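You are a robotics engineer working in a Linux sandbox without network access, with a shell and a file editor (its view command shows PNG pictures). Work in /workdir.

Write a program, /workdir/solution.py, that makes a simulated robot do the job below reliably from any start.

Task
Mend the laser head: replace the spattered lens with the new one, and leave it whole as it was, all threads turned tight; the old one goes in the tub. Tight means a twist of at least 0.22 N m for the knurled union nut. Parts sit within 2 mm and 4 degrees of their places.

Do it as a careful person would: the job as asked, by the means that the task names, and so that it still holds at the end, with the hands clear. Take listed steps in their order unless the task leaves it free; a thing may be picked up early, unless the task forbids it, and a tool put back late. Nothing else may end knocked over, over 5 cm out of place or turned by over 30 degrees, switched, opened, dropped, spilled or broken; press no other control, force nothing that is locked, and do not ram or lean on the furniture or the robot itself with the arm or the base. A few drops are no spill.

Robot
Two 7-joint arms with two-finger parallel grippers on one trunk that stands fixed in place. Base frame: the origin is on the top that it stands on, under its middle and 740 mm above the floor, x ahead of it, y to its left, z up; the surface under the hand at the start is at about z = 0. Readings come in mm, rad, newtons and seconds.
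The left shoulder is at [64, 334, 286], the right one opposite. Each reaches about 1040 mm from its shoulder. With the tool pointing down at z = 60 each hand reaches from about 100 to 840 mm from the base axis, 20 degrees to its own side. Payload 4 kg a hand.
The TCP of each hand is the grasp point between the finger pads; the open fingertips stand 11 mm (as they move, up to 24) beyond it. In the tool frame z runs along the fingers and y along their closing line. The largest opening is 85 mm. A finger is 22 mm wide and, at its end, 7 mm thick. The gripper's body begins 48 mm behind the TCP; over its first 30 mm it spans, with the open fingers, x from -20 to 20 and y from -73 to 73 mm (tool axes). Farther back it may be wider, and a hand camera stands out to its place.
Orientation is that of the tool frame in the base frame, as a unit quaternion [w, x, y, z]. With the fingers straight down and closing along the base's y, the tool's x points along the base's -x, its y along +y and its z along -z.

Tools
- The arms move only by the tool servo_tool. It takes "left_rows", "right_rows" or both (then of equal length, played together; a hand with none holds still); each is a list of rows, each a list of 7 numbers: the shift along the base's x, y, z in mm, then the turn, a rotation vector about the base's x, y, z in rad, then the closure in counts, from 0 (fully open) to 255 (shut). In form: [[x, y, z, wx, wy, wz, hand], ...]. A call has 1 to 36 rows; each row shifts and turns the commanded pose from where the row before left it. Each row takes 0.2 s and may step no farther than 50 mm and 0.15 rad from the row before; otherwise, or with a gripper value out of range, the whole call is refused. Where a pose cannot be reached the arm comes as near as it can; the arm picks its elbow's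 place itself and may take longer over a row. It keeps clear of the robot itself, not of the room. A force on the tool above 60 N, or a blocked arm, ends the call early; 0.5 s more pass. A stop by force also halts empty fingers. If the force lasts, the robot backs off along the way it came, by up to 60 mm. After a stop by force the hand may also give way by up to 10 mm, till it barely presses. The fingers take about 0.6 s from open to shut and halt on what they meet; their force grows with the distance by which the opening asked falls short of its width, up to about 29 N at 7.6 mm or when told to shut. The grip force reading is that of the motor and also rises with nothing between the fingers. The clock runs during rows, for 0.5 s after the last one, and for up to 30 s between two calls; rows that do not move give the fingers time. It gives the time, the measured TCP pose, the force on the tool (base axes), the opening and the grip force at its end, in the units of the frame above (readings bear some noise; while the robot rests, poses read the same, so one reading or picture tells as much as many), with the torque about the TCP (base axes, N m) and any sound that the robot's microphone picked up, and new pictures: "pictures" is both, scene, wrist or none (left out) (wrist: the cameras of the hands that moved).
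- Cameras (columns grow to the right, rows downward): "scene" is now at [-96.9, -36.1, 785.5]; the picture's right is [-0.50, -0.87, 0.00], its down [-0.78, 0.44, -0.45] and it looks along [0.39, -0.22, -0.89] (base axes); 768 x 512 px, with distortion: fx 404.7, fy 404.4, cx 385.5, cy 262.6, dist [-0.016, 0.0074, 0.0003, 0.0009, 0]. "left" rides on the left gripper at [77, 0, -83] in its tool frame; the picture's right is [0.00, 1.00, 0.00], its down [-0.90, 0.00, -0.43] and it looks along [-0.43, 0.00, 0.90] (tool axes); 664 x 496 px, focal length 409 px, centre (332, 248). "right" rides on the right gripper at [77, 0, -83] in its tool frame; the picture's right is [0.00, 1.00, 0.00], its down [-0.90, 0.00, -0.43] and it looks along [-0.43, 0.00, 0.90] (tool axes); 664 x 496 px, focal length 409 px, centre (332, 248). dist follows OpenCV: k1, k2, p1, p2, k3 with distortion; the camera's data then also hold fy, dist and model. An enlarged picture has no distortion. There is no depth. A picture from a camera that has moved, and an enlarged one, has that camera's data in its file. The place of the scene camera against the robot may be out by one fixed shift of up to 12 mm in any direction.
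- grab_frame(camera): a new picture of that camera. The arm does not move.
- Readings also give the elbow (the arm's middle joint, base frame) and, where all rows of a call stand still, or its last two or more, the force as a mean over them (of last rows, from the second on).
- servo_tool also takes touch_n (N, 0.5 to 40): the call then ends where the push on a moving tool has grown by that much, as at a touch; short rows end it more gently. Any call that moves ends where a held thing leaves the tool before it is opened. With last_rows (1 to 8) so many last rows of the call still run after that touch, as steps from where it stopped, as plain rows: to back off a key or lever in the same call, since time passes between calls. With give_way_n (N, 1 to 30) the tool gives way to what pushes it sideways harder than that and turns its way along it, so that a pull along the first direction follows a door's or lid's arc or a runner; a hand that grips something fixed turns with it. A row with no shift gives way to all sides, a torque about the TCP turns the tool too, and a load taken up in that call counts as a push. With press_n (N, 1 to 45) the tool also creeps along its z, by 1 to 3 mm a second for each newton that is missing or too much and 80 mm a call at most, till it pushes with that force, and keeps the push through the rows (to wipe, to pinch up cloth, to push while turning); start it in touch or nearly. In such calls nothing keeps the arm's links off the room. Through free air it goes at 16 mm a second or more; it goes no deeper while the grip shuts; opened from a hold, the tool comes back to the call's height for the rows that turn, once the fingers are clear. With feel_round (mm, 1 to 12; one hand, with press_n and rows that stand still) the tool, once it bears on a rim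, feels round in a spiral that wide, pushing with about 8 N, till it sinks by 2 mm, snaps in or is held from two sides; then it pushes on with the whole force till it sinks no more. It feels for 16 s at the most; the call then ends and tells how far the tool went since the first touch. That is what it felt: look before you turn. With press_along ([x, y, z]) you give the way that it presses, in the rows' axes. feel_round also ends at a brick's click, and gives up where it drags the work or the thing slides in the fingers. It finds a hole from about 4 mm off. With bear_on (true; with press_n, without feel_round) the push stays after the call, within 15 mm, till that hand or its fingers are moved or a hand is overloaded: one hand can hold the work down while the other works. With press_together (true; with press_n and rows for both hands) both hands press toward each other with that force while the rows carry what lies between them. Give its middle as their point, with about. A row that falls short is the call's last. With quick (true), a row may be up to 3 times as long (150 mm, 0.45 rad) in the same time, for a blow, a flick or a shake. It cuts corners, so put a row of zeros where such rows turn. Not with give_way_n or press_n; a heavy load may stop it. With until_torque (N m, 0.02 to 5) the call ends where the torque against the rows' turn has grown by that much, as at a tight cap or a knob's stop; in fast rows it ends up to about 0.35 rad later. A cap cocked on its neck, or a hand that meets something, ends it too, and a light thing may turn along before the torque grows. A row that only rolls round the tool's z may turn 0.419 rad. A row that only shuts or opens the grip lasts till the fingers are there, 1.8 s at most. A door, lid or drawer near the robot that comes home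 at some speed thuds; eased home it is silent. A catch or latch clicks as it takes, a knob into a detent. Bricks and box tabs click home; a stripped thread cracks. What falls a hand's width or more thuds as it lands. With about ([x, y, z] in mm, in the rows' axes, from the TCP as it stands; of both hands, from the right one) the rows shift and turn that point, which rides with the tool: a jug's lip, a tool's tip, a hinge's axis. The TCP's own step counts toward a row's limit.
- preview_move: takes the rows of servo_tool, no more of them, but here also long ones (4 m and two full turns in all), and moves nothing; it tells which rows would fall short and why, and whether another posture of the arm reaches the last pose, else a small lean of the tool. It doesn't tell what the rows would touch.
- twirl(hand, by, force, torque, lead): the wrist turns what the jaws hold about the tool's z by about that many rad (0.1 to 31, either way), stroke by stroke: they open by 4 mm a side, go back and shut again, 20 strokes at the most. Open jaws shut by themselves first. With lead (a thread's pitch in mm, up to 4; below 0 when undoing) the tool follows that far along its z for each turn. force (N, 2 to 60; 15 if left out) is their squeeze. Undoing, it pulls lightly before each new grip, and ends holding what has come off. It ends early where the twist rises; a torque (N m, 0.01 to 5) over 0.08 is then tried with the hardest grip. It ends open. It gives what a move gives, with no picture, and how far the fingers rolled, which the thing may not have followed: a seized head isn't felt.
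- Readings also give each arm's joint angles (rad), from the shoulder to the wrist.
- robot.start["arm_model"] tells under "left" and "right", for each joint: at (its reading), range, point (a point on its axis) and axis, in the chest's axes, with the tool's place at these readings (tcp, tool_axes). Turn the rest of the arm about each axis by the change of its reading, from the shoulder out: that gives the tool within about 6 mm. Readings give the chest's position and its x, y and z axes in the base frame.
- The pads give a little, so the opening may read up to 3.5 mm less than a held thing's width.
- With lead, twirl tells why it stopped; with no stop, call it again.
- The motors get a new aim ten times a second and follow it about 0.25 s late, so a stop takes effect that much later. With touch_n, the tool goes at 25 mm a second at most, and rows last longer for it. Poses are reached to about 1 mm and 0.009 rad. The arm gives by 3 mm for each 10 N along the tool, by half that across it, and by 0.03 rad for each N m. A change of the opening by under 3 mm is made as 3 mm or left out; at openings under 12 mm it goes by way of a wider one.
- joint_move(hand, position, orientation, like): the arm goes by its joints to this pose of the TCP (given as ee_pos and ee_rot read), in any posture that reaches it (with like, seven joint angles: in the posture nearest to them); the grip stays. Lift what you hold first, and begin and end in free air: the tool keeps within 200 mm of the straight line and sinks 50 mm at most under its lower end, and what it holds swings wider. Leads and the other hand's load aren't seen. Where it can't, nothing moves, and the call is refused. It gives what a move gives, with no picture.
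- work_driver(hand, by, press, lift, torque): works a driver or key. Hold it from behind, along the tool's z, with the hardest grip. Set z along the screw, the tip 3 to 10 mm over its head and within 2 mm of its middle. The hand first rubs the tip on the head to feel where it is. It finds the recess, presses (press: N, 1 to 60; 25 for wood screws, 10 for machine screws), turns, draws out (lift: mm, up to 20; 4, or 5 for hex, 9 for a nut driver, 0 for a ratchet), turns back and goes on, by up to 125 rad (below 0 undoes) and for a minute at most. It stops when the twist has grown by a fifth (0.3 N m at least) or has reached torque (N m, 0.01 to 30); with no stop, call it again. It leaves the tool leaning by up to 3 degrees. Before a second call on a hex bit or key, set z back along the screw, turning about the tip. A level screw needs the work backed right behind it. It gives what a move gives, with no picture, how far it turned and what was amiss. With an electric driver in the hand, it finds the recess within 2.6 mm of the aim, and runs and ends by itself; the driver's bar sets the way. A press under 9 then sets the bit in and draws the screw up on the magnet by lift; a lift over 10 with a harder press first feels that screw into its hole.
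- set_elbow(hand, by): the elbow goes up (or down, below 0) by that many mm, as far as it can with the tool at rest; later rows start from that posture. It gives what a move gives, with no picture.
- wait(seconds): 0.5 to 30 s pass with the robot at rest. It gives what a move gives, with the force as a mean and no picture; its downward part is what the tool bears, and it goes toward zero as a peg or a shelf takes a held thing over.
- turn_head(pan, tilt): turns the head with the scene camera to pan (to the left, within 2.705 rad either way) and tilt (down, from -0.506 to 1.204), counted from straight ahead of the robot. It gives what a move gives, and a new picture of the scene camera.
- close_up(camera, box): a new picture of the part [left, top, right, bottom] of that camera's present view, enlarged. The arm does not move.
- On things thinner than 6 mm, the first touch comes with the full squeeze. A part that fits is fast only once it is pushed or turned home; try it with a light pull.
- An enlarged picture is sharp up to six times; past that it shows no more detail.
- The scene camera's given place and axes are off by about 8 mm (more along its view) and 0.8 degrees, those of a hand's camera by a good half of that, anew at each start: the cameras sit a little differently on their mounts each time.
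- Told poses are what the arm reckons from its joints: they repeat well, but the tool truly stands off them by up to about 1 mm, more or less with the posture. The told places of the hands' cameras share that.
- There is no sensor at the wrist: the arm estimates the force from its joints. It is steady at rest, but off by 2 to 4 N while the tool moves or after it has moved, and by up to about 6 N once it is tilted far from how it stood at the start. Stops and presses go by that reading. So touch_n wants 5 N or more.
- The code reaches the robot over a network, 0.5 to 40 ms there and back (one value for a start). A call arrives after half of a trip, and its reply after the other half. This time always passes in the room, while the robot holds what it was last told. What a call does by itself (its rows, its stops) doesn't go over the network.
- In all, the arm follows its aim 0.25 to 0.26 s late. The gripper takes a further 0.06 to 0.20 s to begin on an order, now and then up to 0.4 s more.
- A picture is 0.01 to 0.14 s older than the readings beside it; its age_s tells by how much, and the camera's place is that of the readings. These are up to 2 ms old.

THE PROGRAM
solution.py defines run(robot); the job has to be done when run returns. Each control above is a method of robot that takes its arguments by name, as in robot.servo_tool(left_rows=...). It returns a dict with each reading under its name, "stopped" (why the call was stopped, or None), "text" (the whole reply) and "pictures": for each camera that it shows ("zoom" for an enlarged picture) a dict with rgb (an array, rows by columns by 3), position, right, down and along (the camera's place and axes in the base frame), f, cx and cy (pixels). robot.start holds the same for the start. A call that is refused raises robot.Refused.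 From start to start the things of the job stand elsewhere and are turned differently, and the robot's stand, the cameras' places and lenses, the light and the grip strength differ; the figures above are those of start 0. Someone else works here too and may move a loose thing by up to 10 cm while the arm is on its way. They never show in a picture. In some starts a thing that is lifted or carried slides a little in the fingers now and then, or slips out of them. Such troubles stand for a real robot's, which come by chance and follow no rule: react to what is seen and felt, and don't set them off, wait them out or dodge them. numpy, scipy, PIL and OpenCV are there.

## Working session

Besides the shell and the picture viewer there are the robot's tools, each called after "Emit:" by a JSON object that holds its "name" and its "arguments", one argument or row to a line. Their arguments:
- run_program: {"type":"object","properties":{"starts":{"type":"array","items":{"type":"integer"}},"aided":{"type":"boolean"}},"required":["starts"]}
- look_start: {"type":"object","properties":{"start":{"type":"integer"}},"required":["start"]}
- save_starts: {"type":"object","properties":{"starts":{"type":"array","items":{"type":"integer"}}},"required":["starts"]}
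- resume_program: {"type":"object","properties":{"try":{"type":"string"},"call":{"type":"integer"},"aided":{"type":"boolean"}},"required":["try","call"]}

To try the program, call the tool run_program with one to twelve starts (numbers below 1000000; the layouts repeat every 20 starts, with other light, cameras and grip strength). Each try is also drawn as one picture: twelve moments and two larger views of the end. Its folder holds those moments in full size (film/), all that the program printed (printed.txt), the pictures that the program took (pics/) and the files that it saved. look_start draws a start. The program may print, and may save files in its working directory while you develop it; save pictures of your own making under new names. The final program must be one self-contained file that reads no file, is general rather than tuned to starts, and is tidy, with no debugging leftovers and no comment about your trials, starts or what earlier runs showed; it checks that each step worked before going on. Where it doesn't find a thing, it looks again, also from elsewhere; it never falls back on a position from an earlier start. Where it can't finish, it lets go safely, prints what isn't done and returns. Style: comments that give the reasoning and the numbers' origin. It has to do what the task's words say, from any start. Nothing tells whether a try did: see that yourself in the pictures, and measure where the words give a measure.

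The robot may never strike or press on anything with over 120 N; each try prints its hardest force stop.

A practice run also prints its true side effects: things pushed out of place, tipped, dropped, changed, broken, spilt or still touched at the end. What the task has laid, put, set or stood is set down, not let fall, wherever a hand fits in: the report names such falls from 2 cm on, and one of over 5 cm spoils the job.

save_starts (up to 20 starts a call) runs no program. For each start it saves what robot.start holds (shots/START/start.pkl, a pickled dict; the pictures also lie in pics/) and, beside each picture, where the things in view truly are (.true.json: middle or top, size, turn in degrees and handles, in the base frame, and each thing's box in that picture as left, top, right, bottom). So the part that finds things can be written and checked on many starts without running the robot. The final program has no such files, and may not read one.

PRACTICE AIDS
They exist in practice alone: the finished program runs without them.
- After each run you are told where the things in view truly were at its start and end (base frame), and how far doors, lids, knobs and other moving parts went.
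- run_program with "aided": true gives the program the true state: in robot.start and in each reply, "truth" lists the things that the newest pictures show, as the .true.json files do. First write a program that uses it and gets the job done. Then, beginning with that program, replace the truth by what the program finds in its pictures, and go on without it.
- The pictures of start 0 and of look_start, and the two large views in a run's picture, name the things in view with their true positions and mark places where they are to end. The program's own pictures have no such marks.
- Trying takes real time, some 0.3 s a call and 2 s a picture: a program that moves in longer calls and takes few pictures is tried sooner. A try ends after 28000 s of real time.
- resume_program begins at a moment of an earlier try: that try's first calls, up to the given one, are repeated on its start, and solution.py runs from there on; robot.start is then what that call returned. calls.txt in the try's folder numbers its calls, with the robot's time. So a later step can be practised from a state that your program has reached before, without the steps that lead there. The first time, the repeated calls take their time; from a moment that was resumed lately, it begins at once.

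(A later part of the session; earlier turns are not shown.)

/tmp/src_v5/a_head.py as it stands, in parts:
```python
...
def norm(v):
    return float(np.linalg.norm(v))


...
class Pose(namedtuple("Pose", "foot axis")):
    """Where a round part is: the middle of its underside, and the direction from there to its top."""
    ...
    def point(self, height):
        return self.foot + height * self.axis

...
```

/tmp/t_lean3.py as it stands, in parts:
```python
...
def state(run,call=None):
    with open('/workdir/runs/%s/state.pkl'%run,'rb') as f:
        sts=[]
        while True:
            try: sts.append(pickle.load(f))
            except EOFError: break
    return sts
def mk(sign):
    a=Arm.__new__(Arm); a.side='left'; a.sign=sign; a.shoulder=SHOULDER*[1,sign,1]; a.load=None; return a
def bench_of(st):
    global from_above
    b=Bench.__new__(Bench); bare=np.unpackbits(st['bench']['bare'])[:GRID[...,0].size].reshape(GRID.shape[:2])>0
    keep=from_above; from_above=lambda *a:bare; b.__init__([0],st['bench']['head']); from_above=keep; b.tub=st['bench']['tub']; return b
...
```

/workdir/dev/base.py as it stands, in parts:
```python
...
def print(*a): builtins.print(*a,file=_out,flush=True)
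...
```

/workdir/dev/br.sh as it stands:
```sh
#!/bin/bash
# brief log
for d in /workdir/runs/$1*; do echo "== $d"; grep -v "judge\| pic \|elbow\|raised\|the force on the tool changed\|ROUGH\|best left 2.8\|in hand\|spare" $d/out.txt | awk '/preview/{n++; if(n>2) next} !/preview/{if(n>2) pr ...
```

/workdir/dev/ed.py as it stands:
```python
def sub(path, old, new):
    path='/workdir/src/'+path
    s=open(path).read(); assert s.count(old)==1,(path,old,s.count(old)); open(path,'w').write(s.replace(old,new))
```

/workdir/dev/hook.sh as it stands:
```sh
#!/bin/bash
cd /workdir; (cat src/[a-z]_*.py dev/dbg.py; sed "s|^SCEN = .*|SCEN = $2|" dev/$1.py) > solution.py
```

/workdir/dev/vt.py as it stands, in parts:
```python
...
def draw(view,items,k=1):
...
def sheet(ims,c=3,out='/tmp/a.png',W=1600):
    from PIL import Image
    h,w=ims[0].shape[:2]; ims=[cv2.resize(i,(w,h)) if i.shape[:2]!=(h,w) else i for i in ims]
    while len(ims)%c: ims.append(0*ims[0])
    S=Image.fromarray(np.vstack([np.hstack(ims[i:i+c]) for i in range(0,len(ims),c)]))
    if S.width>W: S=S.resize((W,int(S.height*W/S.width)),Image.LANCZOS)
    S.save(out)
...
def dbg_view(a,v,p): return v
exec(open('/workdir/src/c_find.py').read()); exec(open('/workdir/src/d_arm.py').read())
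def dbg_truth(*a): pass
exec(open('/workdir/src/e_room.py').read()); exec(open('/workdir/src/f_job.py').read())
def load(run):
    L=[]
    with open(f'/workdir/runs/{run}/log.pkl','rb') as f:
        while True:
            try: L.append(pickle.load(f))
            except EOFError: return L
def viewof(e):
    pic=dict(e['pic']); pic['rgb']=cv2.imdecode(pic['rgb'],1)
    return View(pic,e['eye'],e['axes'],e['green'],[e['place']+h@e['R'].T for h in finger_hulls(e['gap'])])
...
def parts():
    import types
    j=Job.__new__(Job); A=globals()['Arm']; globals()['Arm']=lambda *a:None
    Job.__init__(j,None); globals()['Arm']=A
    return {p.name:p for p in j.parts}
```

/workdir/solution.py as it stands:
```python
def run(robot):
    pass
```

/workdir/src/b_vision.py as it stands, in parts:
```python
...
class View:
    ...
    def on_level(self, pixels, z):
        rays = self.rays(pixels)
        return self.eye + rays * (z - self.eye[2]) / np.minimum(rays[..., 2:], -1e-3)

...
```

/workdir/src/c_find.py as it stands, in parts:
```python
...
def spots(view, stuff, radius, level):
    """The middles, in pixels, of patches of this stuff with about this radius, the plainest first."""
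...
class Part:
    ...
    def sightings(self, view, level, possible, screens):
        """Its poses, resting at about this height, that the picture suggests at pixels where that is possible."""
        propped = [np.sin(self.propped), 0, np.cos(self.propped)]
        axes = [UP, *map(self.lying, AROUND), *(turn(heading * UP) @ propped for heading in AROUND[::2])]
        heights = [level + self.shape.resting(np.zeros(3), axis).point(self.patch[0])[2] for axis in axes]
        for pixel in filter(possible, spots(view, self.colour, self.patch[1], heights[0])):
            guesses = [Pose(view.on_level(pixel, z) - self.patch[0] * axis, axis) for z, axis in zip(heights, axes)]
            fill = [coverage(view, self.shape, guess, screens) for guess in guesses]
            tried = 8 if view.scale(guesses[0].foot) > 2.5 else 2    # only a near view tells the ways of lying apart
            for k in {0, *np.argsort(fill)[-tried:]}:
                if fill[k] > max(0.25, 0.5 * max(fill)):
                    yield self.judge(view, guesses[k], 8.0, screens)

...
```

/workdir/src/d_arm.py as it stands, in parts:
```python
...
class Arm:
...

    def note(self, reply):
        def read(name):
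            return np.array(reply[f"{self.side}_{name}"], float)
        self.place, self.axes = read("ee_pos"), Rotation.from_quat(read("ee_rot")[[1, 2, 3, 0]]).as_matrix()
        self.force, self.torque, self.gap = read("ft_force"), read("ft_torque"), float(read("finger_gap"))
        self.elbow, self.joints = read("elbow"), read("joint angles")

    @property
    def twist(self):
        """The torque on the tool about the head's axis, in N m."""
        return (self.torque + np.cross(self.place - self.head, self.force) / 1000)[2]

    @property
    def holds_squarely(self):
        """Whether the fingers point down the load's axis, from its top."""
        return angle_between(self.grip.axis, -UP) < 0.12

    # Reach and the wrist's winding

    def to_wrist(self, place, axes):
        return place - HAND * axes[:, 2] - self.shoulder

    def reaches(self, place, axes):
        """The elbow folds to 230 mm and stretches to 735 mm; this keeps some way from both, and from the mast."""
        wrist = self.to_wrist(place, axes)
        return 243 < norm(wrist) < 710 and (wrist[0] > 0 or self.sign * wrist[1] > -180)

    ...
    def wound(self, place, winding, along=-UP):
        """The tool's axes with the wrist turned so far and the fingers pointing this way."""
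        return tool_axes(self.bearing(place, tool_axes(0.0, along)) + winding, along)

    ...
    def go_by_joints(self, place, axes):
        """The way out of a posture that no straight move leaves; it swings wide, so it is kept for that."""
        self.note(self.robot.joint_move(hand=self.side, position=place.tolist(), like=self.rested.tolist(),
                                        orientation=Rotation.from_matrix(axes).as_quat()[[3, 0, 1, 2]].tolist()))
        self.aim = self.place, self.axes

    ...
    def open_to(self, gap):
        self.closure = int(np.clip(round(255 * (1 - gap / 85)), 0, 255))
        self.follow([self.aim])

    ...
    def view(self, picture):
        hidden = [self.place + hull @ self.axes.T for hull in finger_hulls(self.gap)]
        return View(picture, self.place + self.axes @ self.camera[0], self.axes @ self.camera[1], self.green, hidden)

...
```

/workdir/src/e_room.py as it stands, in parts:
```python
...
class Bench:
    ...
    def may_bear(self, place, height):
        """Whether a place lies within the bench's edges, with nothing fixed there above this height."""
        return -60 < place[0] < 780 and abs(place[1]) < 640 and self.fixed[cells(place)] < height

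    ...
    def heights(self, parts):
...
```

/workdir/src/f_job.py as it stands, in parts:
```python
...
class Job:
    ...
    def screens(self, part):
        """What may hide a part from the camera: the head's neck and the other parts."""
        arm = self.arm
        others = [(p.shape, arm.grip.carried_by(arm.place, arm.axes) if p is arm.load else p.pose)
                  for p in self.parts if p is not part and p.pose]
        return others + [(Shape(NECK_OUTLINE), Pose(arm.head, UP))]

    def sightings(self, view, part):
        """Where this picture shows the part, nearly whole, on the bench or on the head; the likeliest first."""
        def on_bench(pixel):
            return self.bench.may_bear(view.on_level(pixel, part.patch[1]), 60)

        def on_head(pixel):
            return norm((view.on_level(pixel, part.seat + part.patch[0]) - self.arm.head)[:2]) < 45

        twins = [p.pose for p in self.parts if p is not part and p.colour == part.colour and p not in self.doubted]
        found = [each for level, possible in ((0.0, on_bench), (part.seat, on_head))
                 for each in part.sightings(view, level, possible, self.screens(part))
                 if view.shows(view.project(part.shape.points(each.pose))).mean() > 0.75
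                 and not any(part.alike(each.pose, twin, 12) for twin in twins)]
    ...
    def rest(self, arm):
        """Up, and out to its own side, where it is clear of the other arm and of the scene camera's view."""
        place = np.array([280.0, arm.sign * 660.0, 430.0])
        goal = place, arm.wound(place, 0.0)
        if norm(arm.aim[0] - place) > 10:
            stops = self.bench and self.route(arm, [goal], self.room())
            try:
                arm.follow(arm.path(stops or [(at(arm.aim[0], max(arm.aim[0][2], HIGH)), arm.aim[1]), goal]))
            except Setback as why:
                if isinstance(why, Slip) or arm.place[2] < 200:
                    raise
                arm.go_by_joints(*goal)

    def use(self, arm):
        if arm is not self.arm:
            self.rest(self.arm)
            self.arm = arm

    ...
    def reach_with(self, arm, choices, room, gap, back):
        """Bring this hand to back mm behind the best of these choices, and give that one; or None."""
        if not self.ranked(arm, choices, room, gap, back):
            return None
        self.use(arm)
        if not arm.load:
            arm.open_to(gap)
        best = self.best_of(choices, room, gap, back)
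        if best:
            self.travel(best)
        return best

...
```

Emit:
{"name": "resume_program", "arguments": {
  "try": "049_start8",
  "call": 477,
  "aided": true
}}

```text
start 8: the program ran to its end; ended at 729 s after 0 calls; force stops 0; side effects: none; picture: runs/055_start8/film.png
truly, at the start (base frame, mm): new lens middle [84.0, 176.0, 8.0], turned 100.0 degrees; welding nozzle middle [175.0, 0.0, 150.0], turned -90.0 degrees; knurled union nut middle [175.0, 0.0, 114.0], turned -90.0 degrees; used tub top [175.0, -185.0, 4.0], turned -90.0 degrees; laser head leaflet middle [421.0, 114.0, 133.0], turned -79.0 degrees
truly, at the end (base frame, mm): new lens middle [175.0, 0.0, 107.0], turned 124.0 degrees; welding nozzle middle [303.0, -213.0, 14.0], turned 153.0 degrees; knurled union nut middle [316.0, -182.0, 29.0], turned 30.0 degrees; spattered lens middle [175.0, -186.0, 12.0], turned -43.0 degrees; used tub top [172.0, -186.0, 4.0], turned -90.0 degrees; tub middle [172.0, -186.0, 16.0], turned -90.0 degrees; laser head leaflet middle [421.0, 114.0, 133.0], turned -79.0 degrees; optics pad middle [170.0, 170.0, 3.0], turned -90.0 degrees
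```

```bash
cd /workdir; cat > /tmp/e.py <<'E'
exec(open('/workdir/dev/ed.py').read())
sub('d_arm.py','''    # Reach and the wrist's winding
''','''    @property
    def contorted(self):
        """Leant moves can turn the wrist over, or nearly; its ends are then not where the plans take them to be."""
        return self.joints[5] < 0.15 or abs(self.joints[4]) > 1.5

    # Reach and the wrist's winding
''')
sub('f_job.py','''        goal = place, arm.wound(place, 0.0)
        if norm(arm.aim[0] - place) > 10:
''','''        goal, stuck = (place, arm.wound(place, 0.0)), False
        if norm(arm.aim[0] - place) > 10:
''')
sub('f_job.py','''                    raise
                arm.go_by_joints(*goal)
''','''                    raise
                stuck = True
        if stuck or arm.contorted:
            arm.go_by_joints(*goal)
''')
sub('f_job.py','''        self.use(arm)
        if not arm.load:
            arm.open_to(gap)
''','''        self.use(arm)
        if not arm.load:
            if arm.contorted:
                self.rest(arm)
            arm.open_to(gap)
''')
sub('f_job.py','''            return norm((view.on_level(pixel, part.seat + part.patch[0]) - self.arm.head)[:2]) < 45

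        twins = [p.pose for p in self.parts if p is not part and p.colour == part.colour and p not in self.doubted]
        found = [each for level, possible in ((0.0, on_bench), (part.seat, on_head))
                 for each in part.sightings(view, level, possible, self.screens(part))
''','''            return norm((view.on_level(pixel, level + part.patch[0]) - self.arm.head)[:2]) < 45

        twins = [p.pose for p in self.parts if p is not part and p.colour == part.colour and p not in self.doubted]
        hanging = [140.0] * (part is self.nut and self.nozzle in self.stack)    # a falling nut may catch on the cone
        found = [each for level in (0.0, part.seat, *hanging)
                 for each in part.sightings(view, level, possible, self.screens(part))
''')
sub('f_job.py','''        def on_bench(pixel):
            return self.bench.may_bear(view.on_level(pixel, part.patch[1]), 60)

        def on_head(pixel):
            return norm((view.on_level(pixel, level + part.patch[0]) - self.arm.head)[:2]) < 45
''','''        def possible(pixel, level):
            if level:
                return norm((view.on_level(pixel, level + part.patch[0]) - self.arm.head)[:2]) < 45
            return self.bench.may_bear(view.on_level(pixel, part.patch[1]), 60)
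''')
sub('c_find.py','''        for pixel in filter(possible, spots(view, self.colour, self.patch[1], heights[0])):
''','''        for pixel in filter(lambda each: possible(each, level), spots(view, self.colour, self.patch[1], heights[0])):
''')
E
python3 /tmp/e.py; cat > /tmp/t_a.py <<'E'
__name__='x'
exec(open('/tmp/t_lean3.py').read())
run='049_start14'; L=load(run); st=[s for s in state(run) if s['call']==153][0]
job=Job.__new__(Job); P=parts(); job.parts=list(P.values()); job.old,job.new,job.nozzle,job.nut=job.parts; job.bench=bench_of(st); job.arm=mk(1); job.arm.head=job.bench.head
for n,(pose,seated) in st['parts'].items(): P[n].pose=pose and Pose(*pose)
job.stack=[P[n] for n in st['stack']]; job.doubted=[P[n] for n in st['doubted']]
ims=[]
for k in range(19,36):
    e=L[k]; v=viewof(e); t=[t for t in e['truth'] if 'nut' in t['name']]
    f=job.sightings(v,job.nut)
    print(k,e['tag'],t and (t[0]['centre'],t[0]['tilt']),[(round(s.sure,2),s.pose.point(17.5).round().tolist(),round(np.degrees(s.pose.tilt))) for s in f[:3]])
    if len(ims)<6 and f and e['tag']=='search': ims.append(draw(v,[(job.nut.shape,f[0].pose)]))
sheet(ims,3)
E
python3 /tmp/t_a.py
```

```text
19 search ([228.0, 106.0, 171.0], 46) [(np.float64(0.66), [178.0, 75.0, 35.0], 68), (np.float64(0.54), [220.0, 108.0, 151.0], 42), (np.float64(0.54), [212.0, 96.0, 130.0], 47)]
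20 close_view ([232.0, 104.0, 171.0], 45) []
21 close_view ([232.0, 104.0, 171.0], 45) [(np.float64(0.41), [190.0, 89.0, 29.0], 97), (np.float64(0.25), [201.0, 88.0, 27.0], 96), (np.float64(0.24), [200.0, 90.0, 27.0], 85)]
22 close_view ([232.0, 104.0, 171.0], 45) []
23 search ([232.0, 104.0, 171.0], 45) [(np.float64(0.54), [228.0, 109.0, 128.0], 43), (np.float64(0.38), [232.0, 102.0, 164.0], 3), (np.float64(0.32), [241.0, 160.0, 12.0], 13)]
24 close_view ([232.0, 104.0, 171.0], 45) [(np.float64(0.53), [214.0, 115.0, 125.0], 42), (np.float64(0.46), [218.0, 113.0, 132.0], 39), (np.float64(0.47), [216.0, 115.0, 135.0], 55)]
25 close_view ([232.0, 104.0, 171.0], 45) [(np.float64(0.52), [216.0, 174.0, 37.0], 41), (np.float64(0.51), [218.0, 171.0, 33.0], 89), (np.float64(0.46), [216.0, 175.0, 34.0], 38)]
26 close_view ([232.0, 104.0, 171.0], 45) [(np.float64(0.44), [293.0, 99.0, 30.0], 48), (np.float64(0.41), [300.0, 98.0, 34.0], 68), (np.float64(0.4), [294.0, 103.0, 28.0], 81)]
27 search ([232.0, 104.0, 171.0], 45) [(np.float64(0.52), [243.0, 94.0, 129.0], 43), (np.float64(0.45), [238.0, 96.0, 134.0], 59), (np.float64(0.35), [308.0, 90.0, 14.0], 2)]
28 close_view ([232.0, 104.0, 171.0], 45) [(np.float64(0.61), [138.0, 85.0, 23.0], 65), (np.float64(0.59), [141.0, 87.0, 26.0], 99), (np.float64(0.53), [137.0, 88.0, 23.0], 54)]
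29 close_view ([232.0, 104.0, 171.0], 45) [(np.float64(0.45), [256.0, 176.0, 32.0], 83), (np.float64(0.36), [255.0, 174.0, 37.0], 87), (np.float64(0.36), [255.0, 174.0, 37.0], 87)]
30 close_view ([232.0, 104.0, 171.0], 45) [(np.float64(0.97), [232.0, 104.0, 172.0], 45), (np.float64(0.47), [235.0, 104.0, 170.0], 44), (np.float64(0.49), [290.0, 78.0, 36.0], 85)]
31 search ([232.0, 104.0, 171.0], 45) [(np.float64(0.92), [233.0, 104.0, 172.0], 44), (np.float64(0.91), [233.0, 104.0, 172.0], 44), (np.float64(0.57), [224.0, 73.0, 118.0], 13)]
32 close_view ([233.0, 103.0, 172.0], 44) [(np.float64(0.35), [146.0, 117.0, 30.0], 64), (np.float64(0.27), [148.0, 122.0, 34.0], 43), (np.float64(0.29), [169.0, 124.0, 31.0], 77)]
33 close_view ([230.0, 105.0, 171.0], 46) []
34 close_view ([229.0, 105.0, 171.0], 46) [(np.float64(0.49), [340.0, 87.0, 26.0], 69), (np.float64(0.23), [353.0, 90.0, 32.0], 74), (np.float64(0.19), [354.0, 87.0, 18.0], 11)]
35 search ([229.0, 105.0, 171.0], 46) [(np.float64(0.94), [229.0, 105.0, 170.0], 46), (np.float64(0.94), [229.0, 105.0, 170.0], 46), (np.float64(0.72), [224.0, 146.0, 35.0], 88)]
```

View /tmp/a.png

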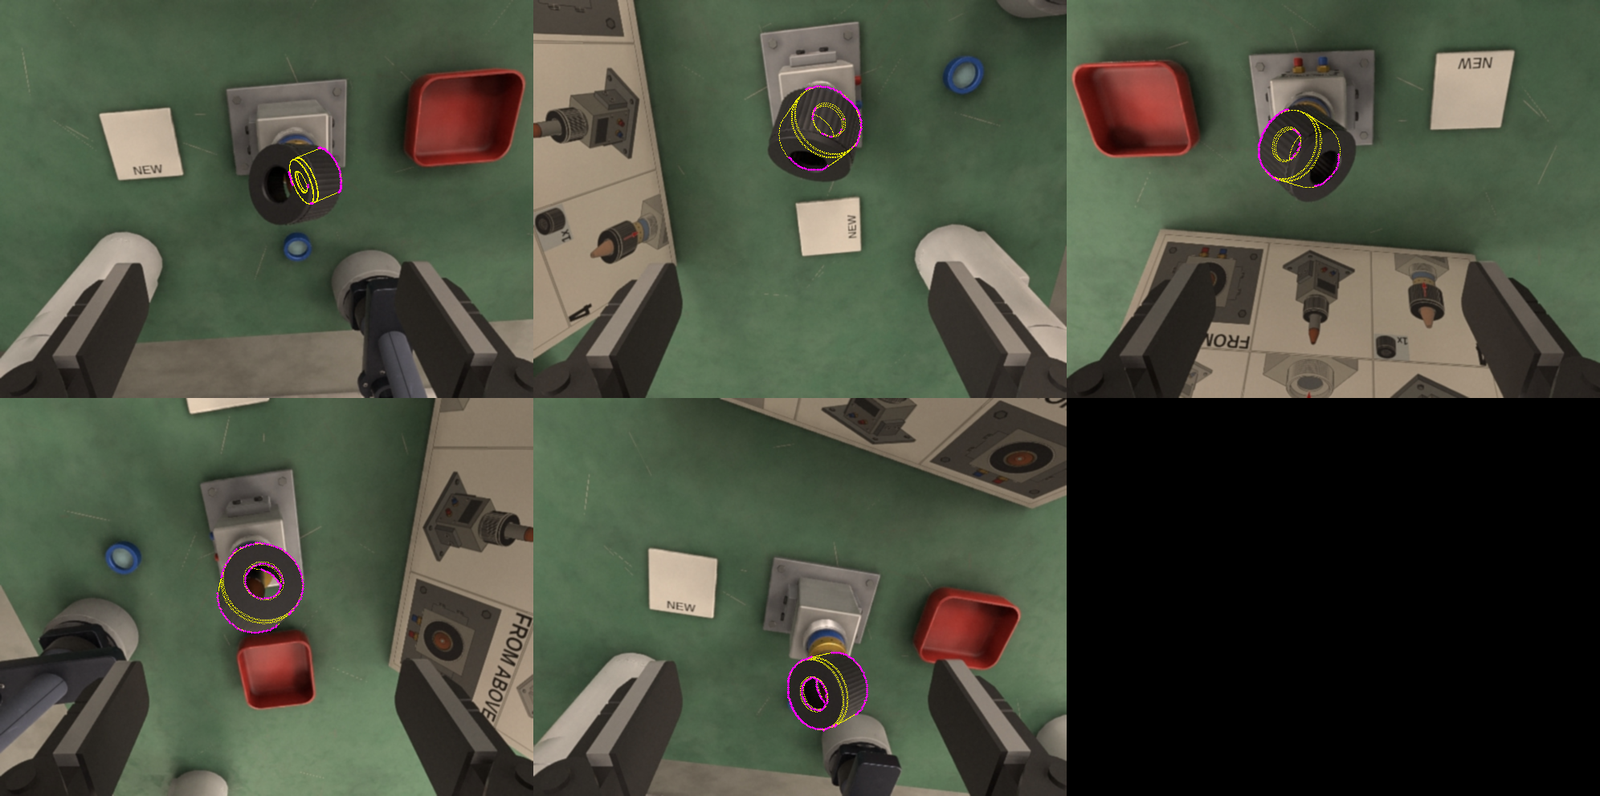

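```bash
cd /workdir; dev/hook.sh x13 "(3, 4, 0.75)"
```

```text
(no output)
```

Emit:
{"name": "run_program", "arguments": {
  "starts": [0,1,2,3,4,5,6,7,9,14,17,18],
  "aided": true
}}

```text
start 0: the program ran to its end; ended at 1022 s after 661 calls; force stops 0; side effects: none; picture: runs/056_start0/film.png
truly, at the start (base frame, mm): new lens middle [458.0, -84.0, 8.0], turned 133.0 degrees; welding nozzle middle [275.0, -100.0, 150.0], turned -90.0 degrees; knurled union nut middle [275.0, -100.0, 114.0], turned -90.0 degrees; used tub top [275.0, -285.0, 4.0], turned -90.0 degrees; tub middle [275.0, -285.0, 16.0], turned -90.0 degrees; laser head leaflet middle [618.0, -176.0, 133.0], turned -92.0 degrees
truly, at the end (base frame, mm): welding nozzle middle [275.0, -100.0, 150.0], turned -10.0 degrees; knurled union nut middle [275.0, -100.0, 114.0], turned -108.0 degrees; spattered lens middle [277.0, -285.0, 12.0], turned -5.0 degrees; used tub top [275.0, -285.0, 4.0], turned -90.0 degrees
Once more, as the left arm finds no way there.
Looking for it, as the union nut slipped out of the fingers.
Looking for it, as the nozzle slipped out of the fingers.
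Looking for it, as the spattered lens slipped out of the fingers.
Looking for it, as the nozzle slipped out of the fingers.
Looking for it, as the nozzle slipped out of the fingers.
Looking for it, as the nozzle slipped out of the fingers.
Once more, as the tub seemed to have been moved.
The laser head is mended.

start 1: the program ran to its end; ended at 767 s after 490 calls; force stops 0; side effects: cover glass old was dropped, not set down; picture: runs/056_start1/film.png
truly, at the start (base frame, mm): new lens middle [216.0, 90.0, 13.0], turned -174.0 degrees; welding nozzle middle [275.0, 50.0, 150.0], turned -90.0 degrees; knurled union nut middle [275.0, 50.0, 114.0], turned -90.0 degrees; used tub top [275.0, -135.0, 4.0], turned -90.0 degrees; laser head leaflet middle [574.0, 91.0, 133.0], turned -76.0 degrees; tub middle [275.0, -135.0, 16.0], turned -90.0 degrees
truly, at the end (base frame, mm): welding nozzle middle [275.0, 49.0, 150.0], turned 26.0 degrees; knurled union nut middle [275.0, 50.0, 114.0], turned 117.0 degrees; spattered lens middle [276.0, -135.0, 12.0], turned -29.0 degrees; used tub top [275.0, -135.0, 4.0], turned -90.0 degrees
Looking for it, as the union nut slipped out of the fingers.
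Looking for it, as the nozzle slipped out of the fingers.
Looking for it, as the spattered lens slipped out of the fingers.
Looking for it, as the new lens slipped out of the fingers.
The laser head is mended.

start 2: the program ran to its end; ended at 907 s after 614 calls; force stops 0; side effects: union nut was dropped, not set down; head nozzle was dropped, not set down; picture: runs/056_start2/film.png
truly, at the start (base frame, mm): new lens middle [196.0, 92.0, 8.0], turned 169.0 degrees; welding nozzle middle [275.0, 50.0, 150.0], turned -90.0 degrees; knurled union nut middle [275.0, 50.0, 114.0], turned -90.0 degrees; used tub top [275.0, -135.0, 4.0], turned -90.0 degrees; tub middle [275.0, -135.0, 16.0], turned -90.0 degrees; laser head leaflet middle [608.0, 76.0, 133.0], turned -109.0 degrees
truly, at the end (base frame, mm): welding nozzle middle [275.0, 50.0, 150.0], turned 43.0 degrees; knurled union nut middle [275.0, 50.0, 114.0], turned -16.0 degrees; spattered lens middle [277.0, -143.0, 12.0], turned -102.0 degrees; used tub top [276.0, -143.0, 4.0], turned -90.0 degrees
Looking for it, as the union nut slipped out of the fingers.
Looking for it, as the spattered lens slipped out of the fingers.
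Looking for it, as the spattered lens slipped out of the fingers.
Looking for it, as the nozzle slipped out of the fingers.
Once more, as no grip had room at the nozzle.
Looking for it, as the nozzle slipped out of the fingers.
Looking for it, as the nozzle slipped out of the fingers.
The laser head is mended.

start 3: the program ran to its end; ended at 1150 s after 734 calls; force stops 0; side effects: union nut was dropped, not set down; head nozzle was dropped, not set down; picture: runs/056_start3/film.png
truly, at the start (base frame, mm): new lens middle [198.0, 261.0, 14.0], turned -21.0 degrees; welding nozzle middle [275.0, 100.0, 150.0], turned -90.0 degrees; knurled union nut middle [275.0, 100.0, 114.0], turned -90.0 degrees; used tub top [275.0, -85.0, 4.0], turned -90.0 degrees; laser head leaflet middle [486.0, 160.0, 133.0], turned -86.0 degrees; optics pad middle [232.0, 258.0, 3.0], turned -55.0 degrees; tub middle [275.0, -85.0, 16.0], turned -90.0 degrees
truly, at the end (base frame, mm): welding nozzle middle [275.0, 99.0, 150.0], turned 103.0 degrees; knurled union nut middle [275.0, 100.0, 114.0], turned -55.0 degrees; spattered lens middle [276.0, -85.0, 12.0], turned -75.0 degrees; used tub top [275.0, -85.0, 4.0], turned -90.0 degrees
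Looking for it, as the union nut slipped out of the fingers.
Looking for it, as the nozzle slipped out of the fingers.
Looking for it, as the nozzle slipped out of the fingers.
Once more, as no grip had room at the nozzle.
Looking for it, as the nozzle slipped out of the fingers.
Once more, as no grip had room at the nozzle.
Once more, as no grip had room at the nozzle.
Once more, as the fingers did not close on the nozzle.
Looking for it, as the union nut slipped out of the fingers.
The laser head is mended.

start 4: the program ran to its end; ended at 1010 s after 677 calls; force stops 0; side effects: none; picture: runs/056_start4/film.png
truly, at the start (base frame, mm): new lens middle [157.0, 242.0, 11.0], turned -123.0 degrees; welding nozzle middle [275.0, 50.0, 150.0], turned -90.0 degrees; knurled union nut middle [275.0, 50.0, 114.0], turned -90.0 degrees; used tub top [275.0, -135.0, 4.0], turned -90.0 degrees; tub middle [275.0, -135.0, 16.0], turned -90.0 degrees; laser head leaflet middle [557.0, 70.0, 133.0], turned -106.0 degrees; optics pad middle [202.0, 202.0, 3.0], turned -68.0 degrees
truly, at the end (base frame, mm): welding nozzle middle [276.0, 50.0, 150.0], turned -114.0 degrees; knurled union nut middle [275.0, 50.0, 114.0], turned 47.0 degrees; spattered lens middle [277.0, -135.0, 12.0], turned -57.0 degrees; used tub top [275.0, -135.0, 4.0], turned -90.0 degrees
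Looking for it, as the nozzle slipped out of the fingers.
Looking for it, as the nozzle slipped out of the fingers.
Looking for it, as the nozzle slipped out of the fingers.
Looking for it, as the nozzle slipped out of the fingers.
Once more, as no grip had room at the nozzle.
Once more, as no grip had room at the nozzle.
The laser head is mended.

start 5: the program ran to its end; ended at 803 s after 512 calls; force stops 0; side effects: none; picture: runs/056_start5/film.png
truly, at the start (base frame, mm): new lens middle [373.0, 184.0, 8.0], turned 127.0 degrees; welding nozzle middle [275.0, 50.0, 150.0], turned -90.0 degrees; knurled union nut middle [275.0, 50.0, 114.0], turned -90.0 degrees; used tub top [275.0, -135.0, 4.0], turned -90.0 degrees; tub middle [275.0, -135.0, 16.0], turned -90.0 degrees; laser head leaflet middle [619.0, 43.0, 133.0], turned -79.0 degrees; optics pad middle [270.0, 220.0, 3.0], turned -90.0 degrees
truly, at the end (base frame, mm): welding nozzle middle [275.0, 50.0, 150.0], turned 135.0 degrees; knurled union nut middle [275.0, 50.0, 114.0], turned 68.0 degrees; spattered lens middle [276.0, -135.0, 12.0], turned -60.0 degrees; used tub top [275.0, -135.0, 4.0], turned -90.0 degrees
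Looking for it, as the union nut slipped out of the fingers.
Looking for it, as the union nut slipped out of the fingers.
Looking for it, as the nozzle slipped out of the fingers.
Looking for it, as the new lens slipped out of the fingers.
Once more, as it found no way there; nothing moved.
Once more, as it found no way there; nothing moved.
The laser head is mended.

start 6: the program ran to its end; ended at 851 s after 554 calls; force stops 0; side effects: used tub was pushed out of place; used tub was dropped, not set down; picture: runs/056_start6/film.png
truly, at the start (base frame, mm): new lens middle [132.0, 145.0, 8.0], turned -140.0 degrees; welding nozzle middle [225.0, 50.0, 150.0], turned -90.0 degrees; knurled union nut middle [225.0, 50.0, 114.0], turned -90.0 degrees; used tub top [225.0, -135.0, 4.0], turned -90.0 degrees; laser head leaflet middle [442.0, 131.0, 133.0], turned -105.0 degrees; optics pad middle [220.0, 220.0, 3.0], turned -90.0 degrees
truly, at the end (base frame, mm): welding nozzle middle [225.0, 49.0, 150.0], turned -4.0 degrees; knurled union nut middle [225.0, 50.0, 114.0], turned 70.0 degrees; spattered lens middle [257.0, -184.0, 12.0], turned 104.0 degrees; used tub top [256.0, -184.0, 4.0], turned -75.0 degrees
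Looking for it, as the nozzle slipped out of the fingers.
Looking for it, as the spattered lens slipped out of the fingers.
Looking for it, as the spattered lens slipped out of the fingers.
Looking for it, as the spattered lens slipped out of the fingers.
The laser head is mended.

start 7: the program ran to its end; ended at 1854 s after 1108 calls; force stops 0; side effects: none; picture: runs/056_start7/film.png
truly, at the start (base frame, mm): new lens middle [88.0, 59.0, 8.0], turned 79.0 degrees; welding nozzle middle [225.0, 100.0, 150.0], turned -90.0 degrees; knurled union nut middle [225.0, 100.0, 114.0], turned -90.0 degrees; used tub top [225.0, -85.0, 4.0], turned -90.0 degrees; laser head leaflet middle [428.0, 220.0, 133.0], turned -95.0 degrees; tub middle [225.0, -85.0, 16.0], turned -90.0 degrees
truly, at the end (base frame, mm): new lens middle [206.0, -95.0, 12.0], turned -63.0 degrees; welding nozzle middle [174.0, -12.0, 14.0], turned -69.0 degrees; knurled union nut middle [351.0, -63.0, 18.0], turned -69.0 degrees; spattered lens middle [246.0, -107.0, 12.0], turned -106.0 degrees; used tub top [225.0, -76.0, 4.0], turned -87.0 degrees
Looking for it, as the union nut slipped out of the fingers.
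Looking for it, as the nozzle slipped out of the fingers.
Looking for it, as the new lens slipped out of the fingers.
Looking for it, as the new lens slipped out of the fingers.
Once more, as no grip had room at the new lens.
Once more, as the spattered lens seemed to have been moved.
Once more, as no grip had room at the new lens.
Once more, as no grip had room at the new lens.
Once more, as no grip had room at the new lens.
Once more, as no grip had room at the new lens.
Once more, as no grip had room at the new lens.
Once more, as no grip had room at the new lens.
Once more, as no grip had room at the new lens.
Once more, as no grip had room at the new lens.
Once more, as no grip had room at the new lens.
Once more, as no grip had room at the new lens.
Once more, as no grip had room at the new lens.
Once more, as no grip had room at the new lens.
Once more, as no grip had room at the new lens.
Once more, as no grip had room at the new lens.
Once more, as no grip had room at the new lens.
Once more, as no grip had room at the new lens.
Once more, as no grip had room at the new lens.
Once more, as no grip had room at the new lens.
Once more, as no grip had room at the new lens.
Once more, as no grip had room at the new lens.
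Once more, as no grip had room at the new lens.
Once more, as no grip had room at the new lens.
Once more, as no grip had room at the new lens.
Once more, as no grip had room at the new lens.
Once more, as no grip had room at the new lens.
Stopping, as too much went wrong.
Not done: the new lens is not in its place on the head; the nozzle is not in its place on the head; the union nut is not in its place on the head; the union nut is not tight.

start 9: the program ran to its end; ended at 1080 s after 668 calls; force stops 0; side effects: none; picture: runs/056_start9/film.png
truly, at the start (base frame, mm): new lens middle [285.0, -34.0, 8.0], turned 55.0 degrees; welding nozzle middle [275.0, 50.0, 150.0], turned -90.0 degrees; knurled union nut middle [275.0, 50.0, 114.0], turned -90.0 degrees; used tub top [275.0, -135.0, 4.0], turned -90.0 degrees; laser head leaflet middle [478.0, 21.0, 133.0], turned -92.0 degrees; tub middle [275.0, -135.0, 16.0], turned -90.0 degrees; optics pad middle [270.0, 220.0, 3.0], turned -90.0 degrees
truly, at the end (base frame, mm): welding nozzle middle [275.0, 50.0, 150.0], turned 170.0 degrees; knurled union nut middle [275.0, 50.0, 114.0], turned -17.0 degrees; spattered lens middle [277.0, -135.0, 12.0], turned -60.0 degrees; used tub top [275.0, -135.0, 4.0], turned -90.0 degrees
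Looking for it, as the union nut slipped out of the fingers.
Looking for it, as the nozzle slipped out of the fingers.
Once more, as no grip had room at the new lens.
Once more, as the nozzle lies otherwise than it seemed.
Looking for it, as the nozzle slipped out of the fingers.
Once more, as no grip had room at the nozzle.
Once more, as no grip had room at the nozzle.
Looking for it, as the nozzle slipped out of the fingers.
Once more, as the nozzle is not where it should be.
Once more, as it found no way there; nothing moved.
Once more, as it found no way there; nothing moved.
Once more, as it found no way there; nothing moved.
Once more, as it found no way there; nothing moved.
The laser head is mended.

start 14: the program ran to its end; ended at 823 s after 517 calls; force stops 0; side effects: cover glass old was dropped, not set down; picture: runs/056_start14/film.png
truly, at the start (base frame, mm): new lens middle [68.0, 97.0, 8.0], turned 42.0 degrees; welding nozzle middle [225.0, 100.0, 150.0], turned -90.0 degrees; knurled union nut middle [225.0, 100.0, 114.0], turned -90.0 degrees; used tub top [225.0, -85.0, 4.0], turned -90.0 degrees; laser head leaflet middle [502.0, 85.0, 133.0], turned -98.0 degrees; optics pad middle [220.0, 270.0, 3.0], turned -90.0 degrees; tub middle [225.0, -85.0, 16.0], turned -90.0 degrees
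truly, at the end (base frame, mm): welding nozzle middle [225.0, 100.0, 150.0], turned -90.0 degrees; knurled union nut middle [225.0, 100.0, 114.0], turned -82.0 degrees; spattered lens middle [226.0, -88.0, 12.0], turned -44.0 degrees; used tub top [225.0, -87.0, 4.0], turned -90.0 degrees
Looking for it, as the union nut slipped out of the fingers.
Looking for it, as the spattered lens slipped out of the fingers.
Looking for it, as the new lens slipped out of the fingers.
Looking for it, as the new lens slipped out of the fingers.
The laser head is mended.

start 17: the program ran to its end; ended at 1058 s after 700 calls; force stops 0; side effects: cover glass old was dropped, not set down; picture: runs/056_start17/film.png
truly, at the start (base frame, mm): new lens middle [325.0, 207.0, 14.0], turned -29.0 degrees; welding nozzle middle [225.0, 50.0, 150.0], turned -90.0 degrees; knurled union nut middle [225.0, 50.0, 114.0], turned -90.0 degrees; used tub top [225.0, -135.0, 4.0], turned -90.0 degrees; laser head leaflet middle [573.0, -83.0, 133.0], turned -100.0 degrees; tub middle [225.0, -135.0, 16.0], turned -90.0 degrees; optics pad middle [297.0, 182.0, 3.0], turned -55.0 degrees
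truly, at the end (base frame, mm): welding nozzle middle [226.0, 50.0, 150.0], turned -107.0 degrees; knurled union nut middle [225.0, 50.0, 114.0], turned -145.0 degrees; spattered lens middle [228.0, -135.0, 12.0], turned -6.0 degrees; used tub top [225.0, -135.0, 4.0], turned -90.0 degrees
Looking for it, as the union nut slipped out of the fingers.
Looking for it, as the union nut slipped out of the fingers.
Looking for it, as the union nut slipped out of the fingers.
Looking for it, as the union nut slipped out of the fingers.
Looking for it, as the spattered lens slipped out of the fingers.
Looking for it, as the nozzle slipped out of the fingers.
Once more, as the union nut is not where it should be.
The laser head is mended.

start 18: the program ran to its end; ended at 857 s after 569 calls; force stops 0; side effects: none; picture: runs/056_start18/film.png
truly, at the start (base frame, mm): new lens middle [113.0, 3.0, 8.0], turned -157.0 degrees; welding nozzle middle [275.0, 50.0, 150.0], turned -90.0 degrees; knurled union nut middle [275.0, 50.0, 114.0], turned -90.0 degrees; used tub top [275.0, -135.0, 4.0], turned -90.0 degrees; laser head leaflet middle [491.0, 15.0, 133.0], turned -100.0 degrees; optics pad middle [270.0, 220.0, 3.0], turned -90.0 degrees; tub middle [275.0, -135.0, 16.0], turned -90.0 degrees
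truly, at the end (base frame, mm): welding nozzle middle [275.0, 49.0, 150.0], turned -123.0 degrees; knurled union nut middle [275.0, 50.0, 114.0], turned -68.0 degrees; spattered lens middle [277.0, -136.0, 22.0], turned 60.0 degrees; used tub top [275.0, -135.0, 4.0], turned -90.0 degrees
Looking for it, as the union nut slipped out of the fingers.
Looking for it, as the nozzle slipped out of the fingers.
Looking for it, as the new lens slipped out of the fingers.
Looking for it, as the new lens slipped out of the fingers.
Once more, as the nozzle is not where it should be.
Once more, as it found no way there; nothing moved.
Once more, as it found no way there; nothing moved.
Once more, as it found no way there; nothing moved.
Once more, as it found no way there; nothing moved.
The laser head is mended.
```

```bash
cd /workdir; for s in 2 3; do dev/br.sh 056_start$s 150 | grep  "==\|dropped\|set down\|on head\|MOVED\|drag \|thud\|SLIP" | cut -c1-120; done; dev/br.sh 056_start0 200 | grep -B12 -A3 -m1 "finds no way"
```

```text
== /workdir/runs/056_start2
 271.2 #150     heard: thud
 273.7 #152 ROUND dropped union nut at [368.   174.56 220.28] -> [351. 124.  18.] 0
 273.7 #152 SLIP the union nut slipped out of the fingers [368.   174.56 220.28]
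 311.2 #181 set down nozzle [372. 238.   0.] [-0.  0.  1.] 0.34
 325.6 #194 MOVED used tub [ 275. -135.    4.] [ 276. -143.    4.] None hand [274.8  50.2 147.7]
 325.6 #194 MOVED tub [ 275. -135.   16.] [ 276. -143.   16.] 0 hand [274.8  50.2 147.7]
 325.6 #194     heard: thud
 328.1 #196 ROUND dropped spattered lens at [274.37 -78.77 144.72] -> [290. -47.   8.] 0
 328.1 #196 SLIP the spattered lens slipped out of the fingers [274.37 -78.77 144.72]
 361.3 #224 ROUND dropped spattered lens at [287.82 -66.03 105.62] -> [292. -48.   8.] 0
 361.3 #224 SLIP the spattered lens slipped out of the fingers [287.82 -66.03 105.62]
 404.8 #260 set down spattered lens [ 277. -143.    4.] [ 0. -0.  1.] 0.1
 431.2 #282 on head new lens 0.56 [ 0.5  0.5 -0.3]
 448.3 #299     heard: thud
 450.8 #301 ROUND dropped nozzle at [274.36  49.56 132.96] -> [321. 160.  14.] 100
 450.8 #301 SLIP the nozzle slipped out of the fingers [274.36  49.56 132.96]
 498.1 #333 drag nozzle False [-38.89  38.89   0.  ] [329.  174.9  44.9] [-0.9  1.6 -0.3] True
 501.4 #334 MOVED welding nozzle [321. 161.  13.] [283. 189.  13.] 100 hand [329.  174.9  44.9]
 501.4 #334 MOVED optics pad [270. 220.   3.] [240. 246.   3.] 0 hand [329.  174.9  44.9]
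 557.4 #371 set down nozzle [372. 238.   0.] [-0. -0.  1.] 1.67
 576.9 #388     heard: thud
 576.9 #388 SLIP the nozzle slipped out of the fingers [345.71 185.62 145.05]
 619.8 #422 set down nozzle [336.14 217.32  20.68] [ 0.85  0.49 -0.17] -0.6
 637.9 #439 SLIP the nozzle slipped out of the fingers [335.77 216.07 124.06]
 687.5 #473 set down nozzle [372. 238.   0.] [0. 0. 1.] -0.9
 713.8 #496 on head nozzle 0.03 [ 0.7  0.5 -2.7]
 744.6 #520 on head union nut 0.25 [-0.1  1.   0.1]
== /workdir/runs/056_start3
 266.6 #148     heard: thud, thud
 269.2 #150 ROUND dropped union nut at [314.72 -12.13 219.44] -> [ 326. -331.   18.] 180
 269.2 #150 SLIP the union nut slipped out of the fingers [314.72 -12.13 219.44]
 365.1 #205 ROUND dropped nozzle at [313.81 -10.33 145.21] -> [ 422. -127.   14.] 100
 365.1 #205 SLIP the nozzle slipped out of the fingers [313.81 -10.33 145.21]
 409.3 #243 set down spattered lens [277. -84.   4.] [-0.  0.  1.] 0.68
 442.6 #268 on head new lens 0.96 [-0.1 -1.1 -0.7]
 478.9 #296 set down nozzle [ 378. -208.    0.] [ 0. -0.  1.] 0.63
 507.7 #314     heard: thud
 510.2 #316 ROUND dropped nozzle at [284.69  71.91 144.97] -> [319.  54.  19.] 90
 510.2 #316 SLIP the nozzle slipped out of the fingers [284.69  71.91 144.97]
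 561.0 #348 drag nozzle False [ 53.13 -14.24   0.  ] [318.9  37.4  58.7] [ 1.  -0.6 -0.3] True
 564.3 #349 MOVED welding nozzle [319.  54.  19.] [351.  41.  18.] 90 hand [318.9  37.4  58.7]
 603.2 #379     heard: thud
 605.8 #381 ROUND dropped nozzle at [329.56 139.   140.36] -> [345.  88.  14.] 100
 605.8 #381 SLIP the nozzle slipped out of the fingers [329.56 139.   140.36]
 639.7 #402 drag nozzle False [ 14.24 -53.13   0.  ] [348.8  62.4  62.4] [1.4 1.3 1.3] True
 643.0 #403 MOVED welding nozzle [344.  89.  14.] [357.  96.  14.] 100 hand [348.8  62.4  62.4]
 675.1 #425 drag nozzle False [ -0. -55.   0.] [357.9  96.   48.3] [ 1.4 -0.8  0.9] True
 678.5 #426 MOVED welding nozzle [357.  95.  14.] [357.  42.  14.] 100 hand [357.9  96.   48.3]
 756.5 #485 set down nozzle [310.23 246.61  20.68] [-0.01  0.99 -0.17] -0.43
 792.2 #508 set down nozzle [ 378. -208.    0.] [ 0. -0.  1.] -1.15
 827.4 #534 on head nozzle 0.14 [ 2.   1.  -0.8]
 861.5 #558 set down union nut [309.74 305.5   26.7 ] [ 0.02 -1.    0.  ] 0.07
 904.7 #585 set down union nut [ 386.78 -223.14   26.7 ] [-0.5   0.87 -0.  ] 0.98
 907.1 #587 MOVED knurled union nut [ 372. -211.   27.] [ 381. -206.   27.] 90 hand [ 371.6 -198.4   40.7]
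 936.3 #605 SLIP the union nut slipped out of the fingers [ 377.67 -219.69  121.57]
 995.1 #643 on head union nut 0.79 [1.  1.9 0.8]
== /workdir/runs/056_start0
  46.0 #31 calib left [-7.61 -5.91  7.59] [-9.24 -0.14  1.6 ] [275.04 -99.96   0.  ] 0.3 0.86
  46.0 #31 leaflet 175 250 -2.0
  46.0 #31    ends [-288.96  173.31]
  46.0 #31 FIRST new lens c [458.52 -83.59   5.73] tilt 0.33 sure 0.94 ERR [ 0.5  0.4 -2.3] true tilt 0
  88.3 #58 calib right [-2.55 -1.2  -4.82] [3.47 5.61 3.17] [274.57 -99.72   0.  ] 0.25 0.89
  88.3 #58 STEP load None ['spattered lens', 'nozzle', 'union nut'] [] right [ 0.7  0.1 -0.1  2.   0.   1.  -2.4]
  96.5 #62 best left 16.0 [ 275.04 -108.66  126.23] -0.33 [ 0.    0.56 -0.83] 27
 108.3 #66 close [ 275.1 -109.   126.9] 54.1 [-0.1 -1.6  0.1] [0.43 0.27 0.1 ]
 115.5 #71    preview: left hand would fall short: row 1, 2 (row 1: joint 6 at its end (1 is at the shoulder); short by 37.0 mm and 0.0 rad; another posture of the
 115.5 #72    preview: left hand would fall short: row 1, 2 (row 1: joint 6 at its end (1 is at the shoulder); short by 49.0 mm and 0.035 rad; another posture of t
   ( 4 previews)
 115.5 #74 SETBACK the left arm finds no way there
 118.4 #76    q left [ 0.98  1.13 -0.11  0.53 -0.07  2.05 -0.3 ] [277.   19.1 468. ] [309.5, -133.3, 184.2] 8 ['left hand out of reach, approached as far as the arm can: row 5 (row 5: joint 6 at its e
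 118.4 #76 STEP load None ['spattered lens', 'nozzle', 'union nut?'] [] left [ 1.   1.1 -0.1  0.5 -0.1  2.1 -0.3]
 119.4 #78 best left 15.91 [ 281.2  -106.11  126.23] 0.24 [-0.4   0.4  -0.83] 27
```

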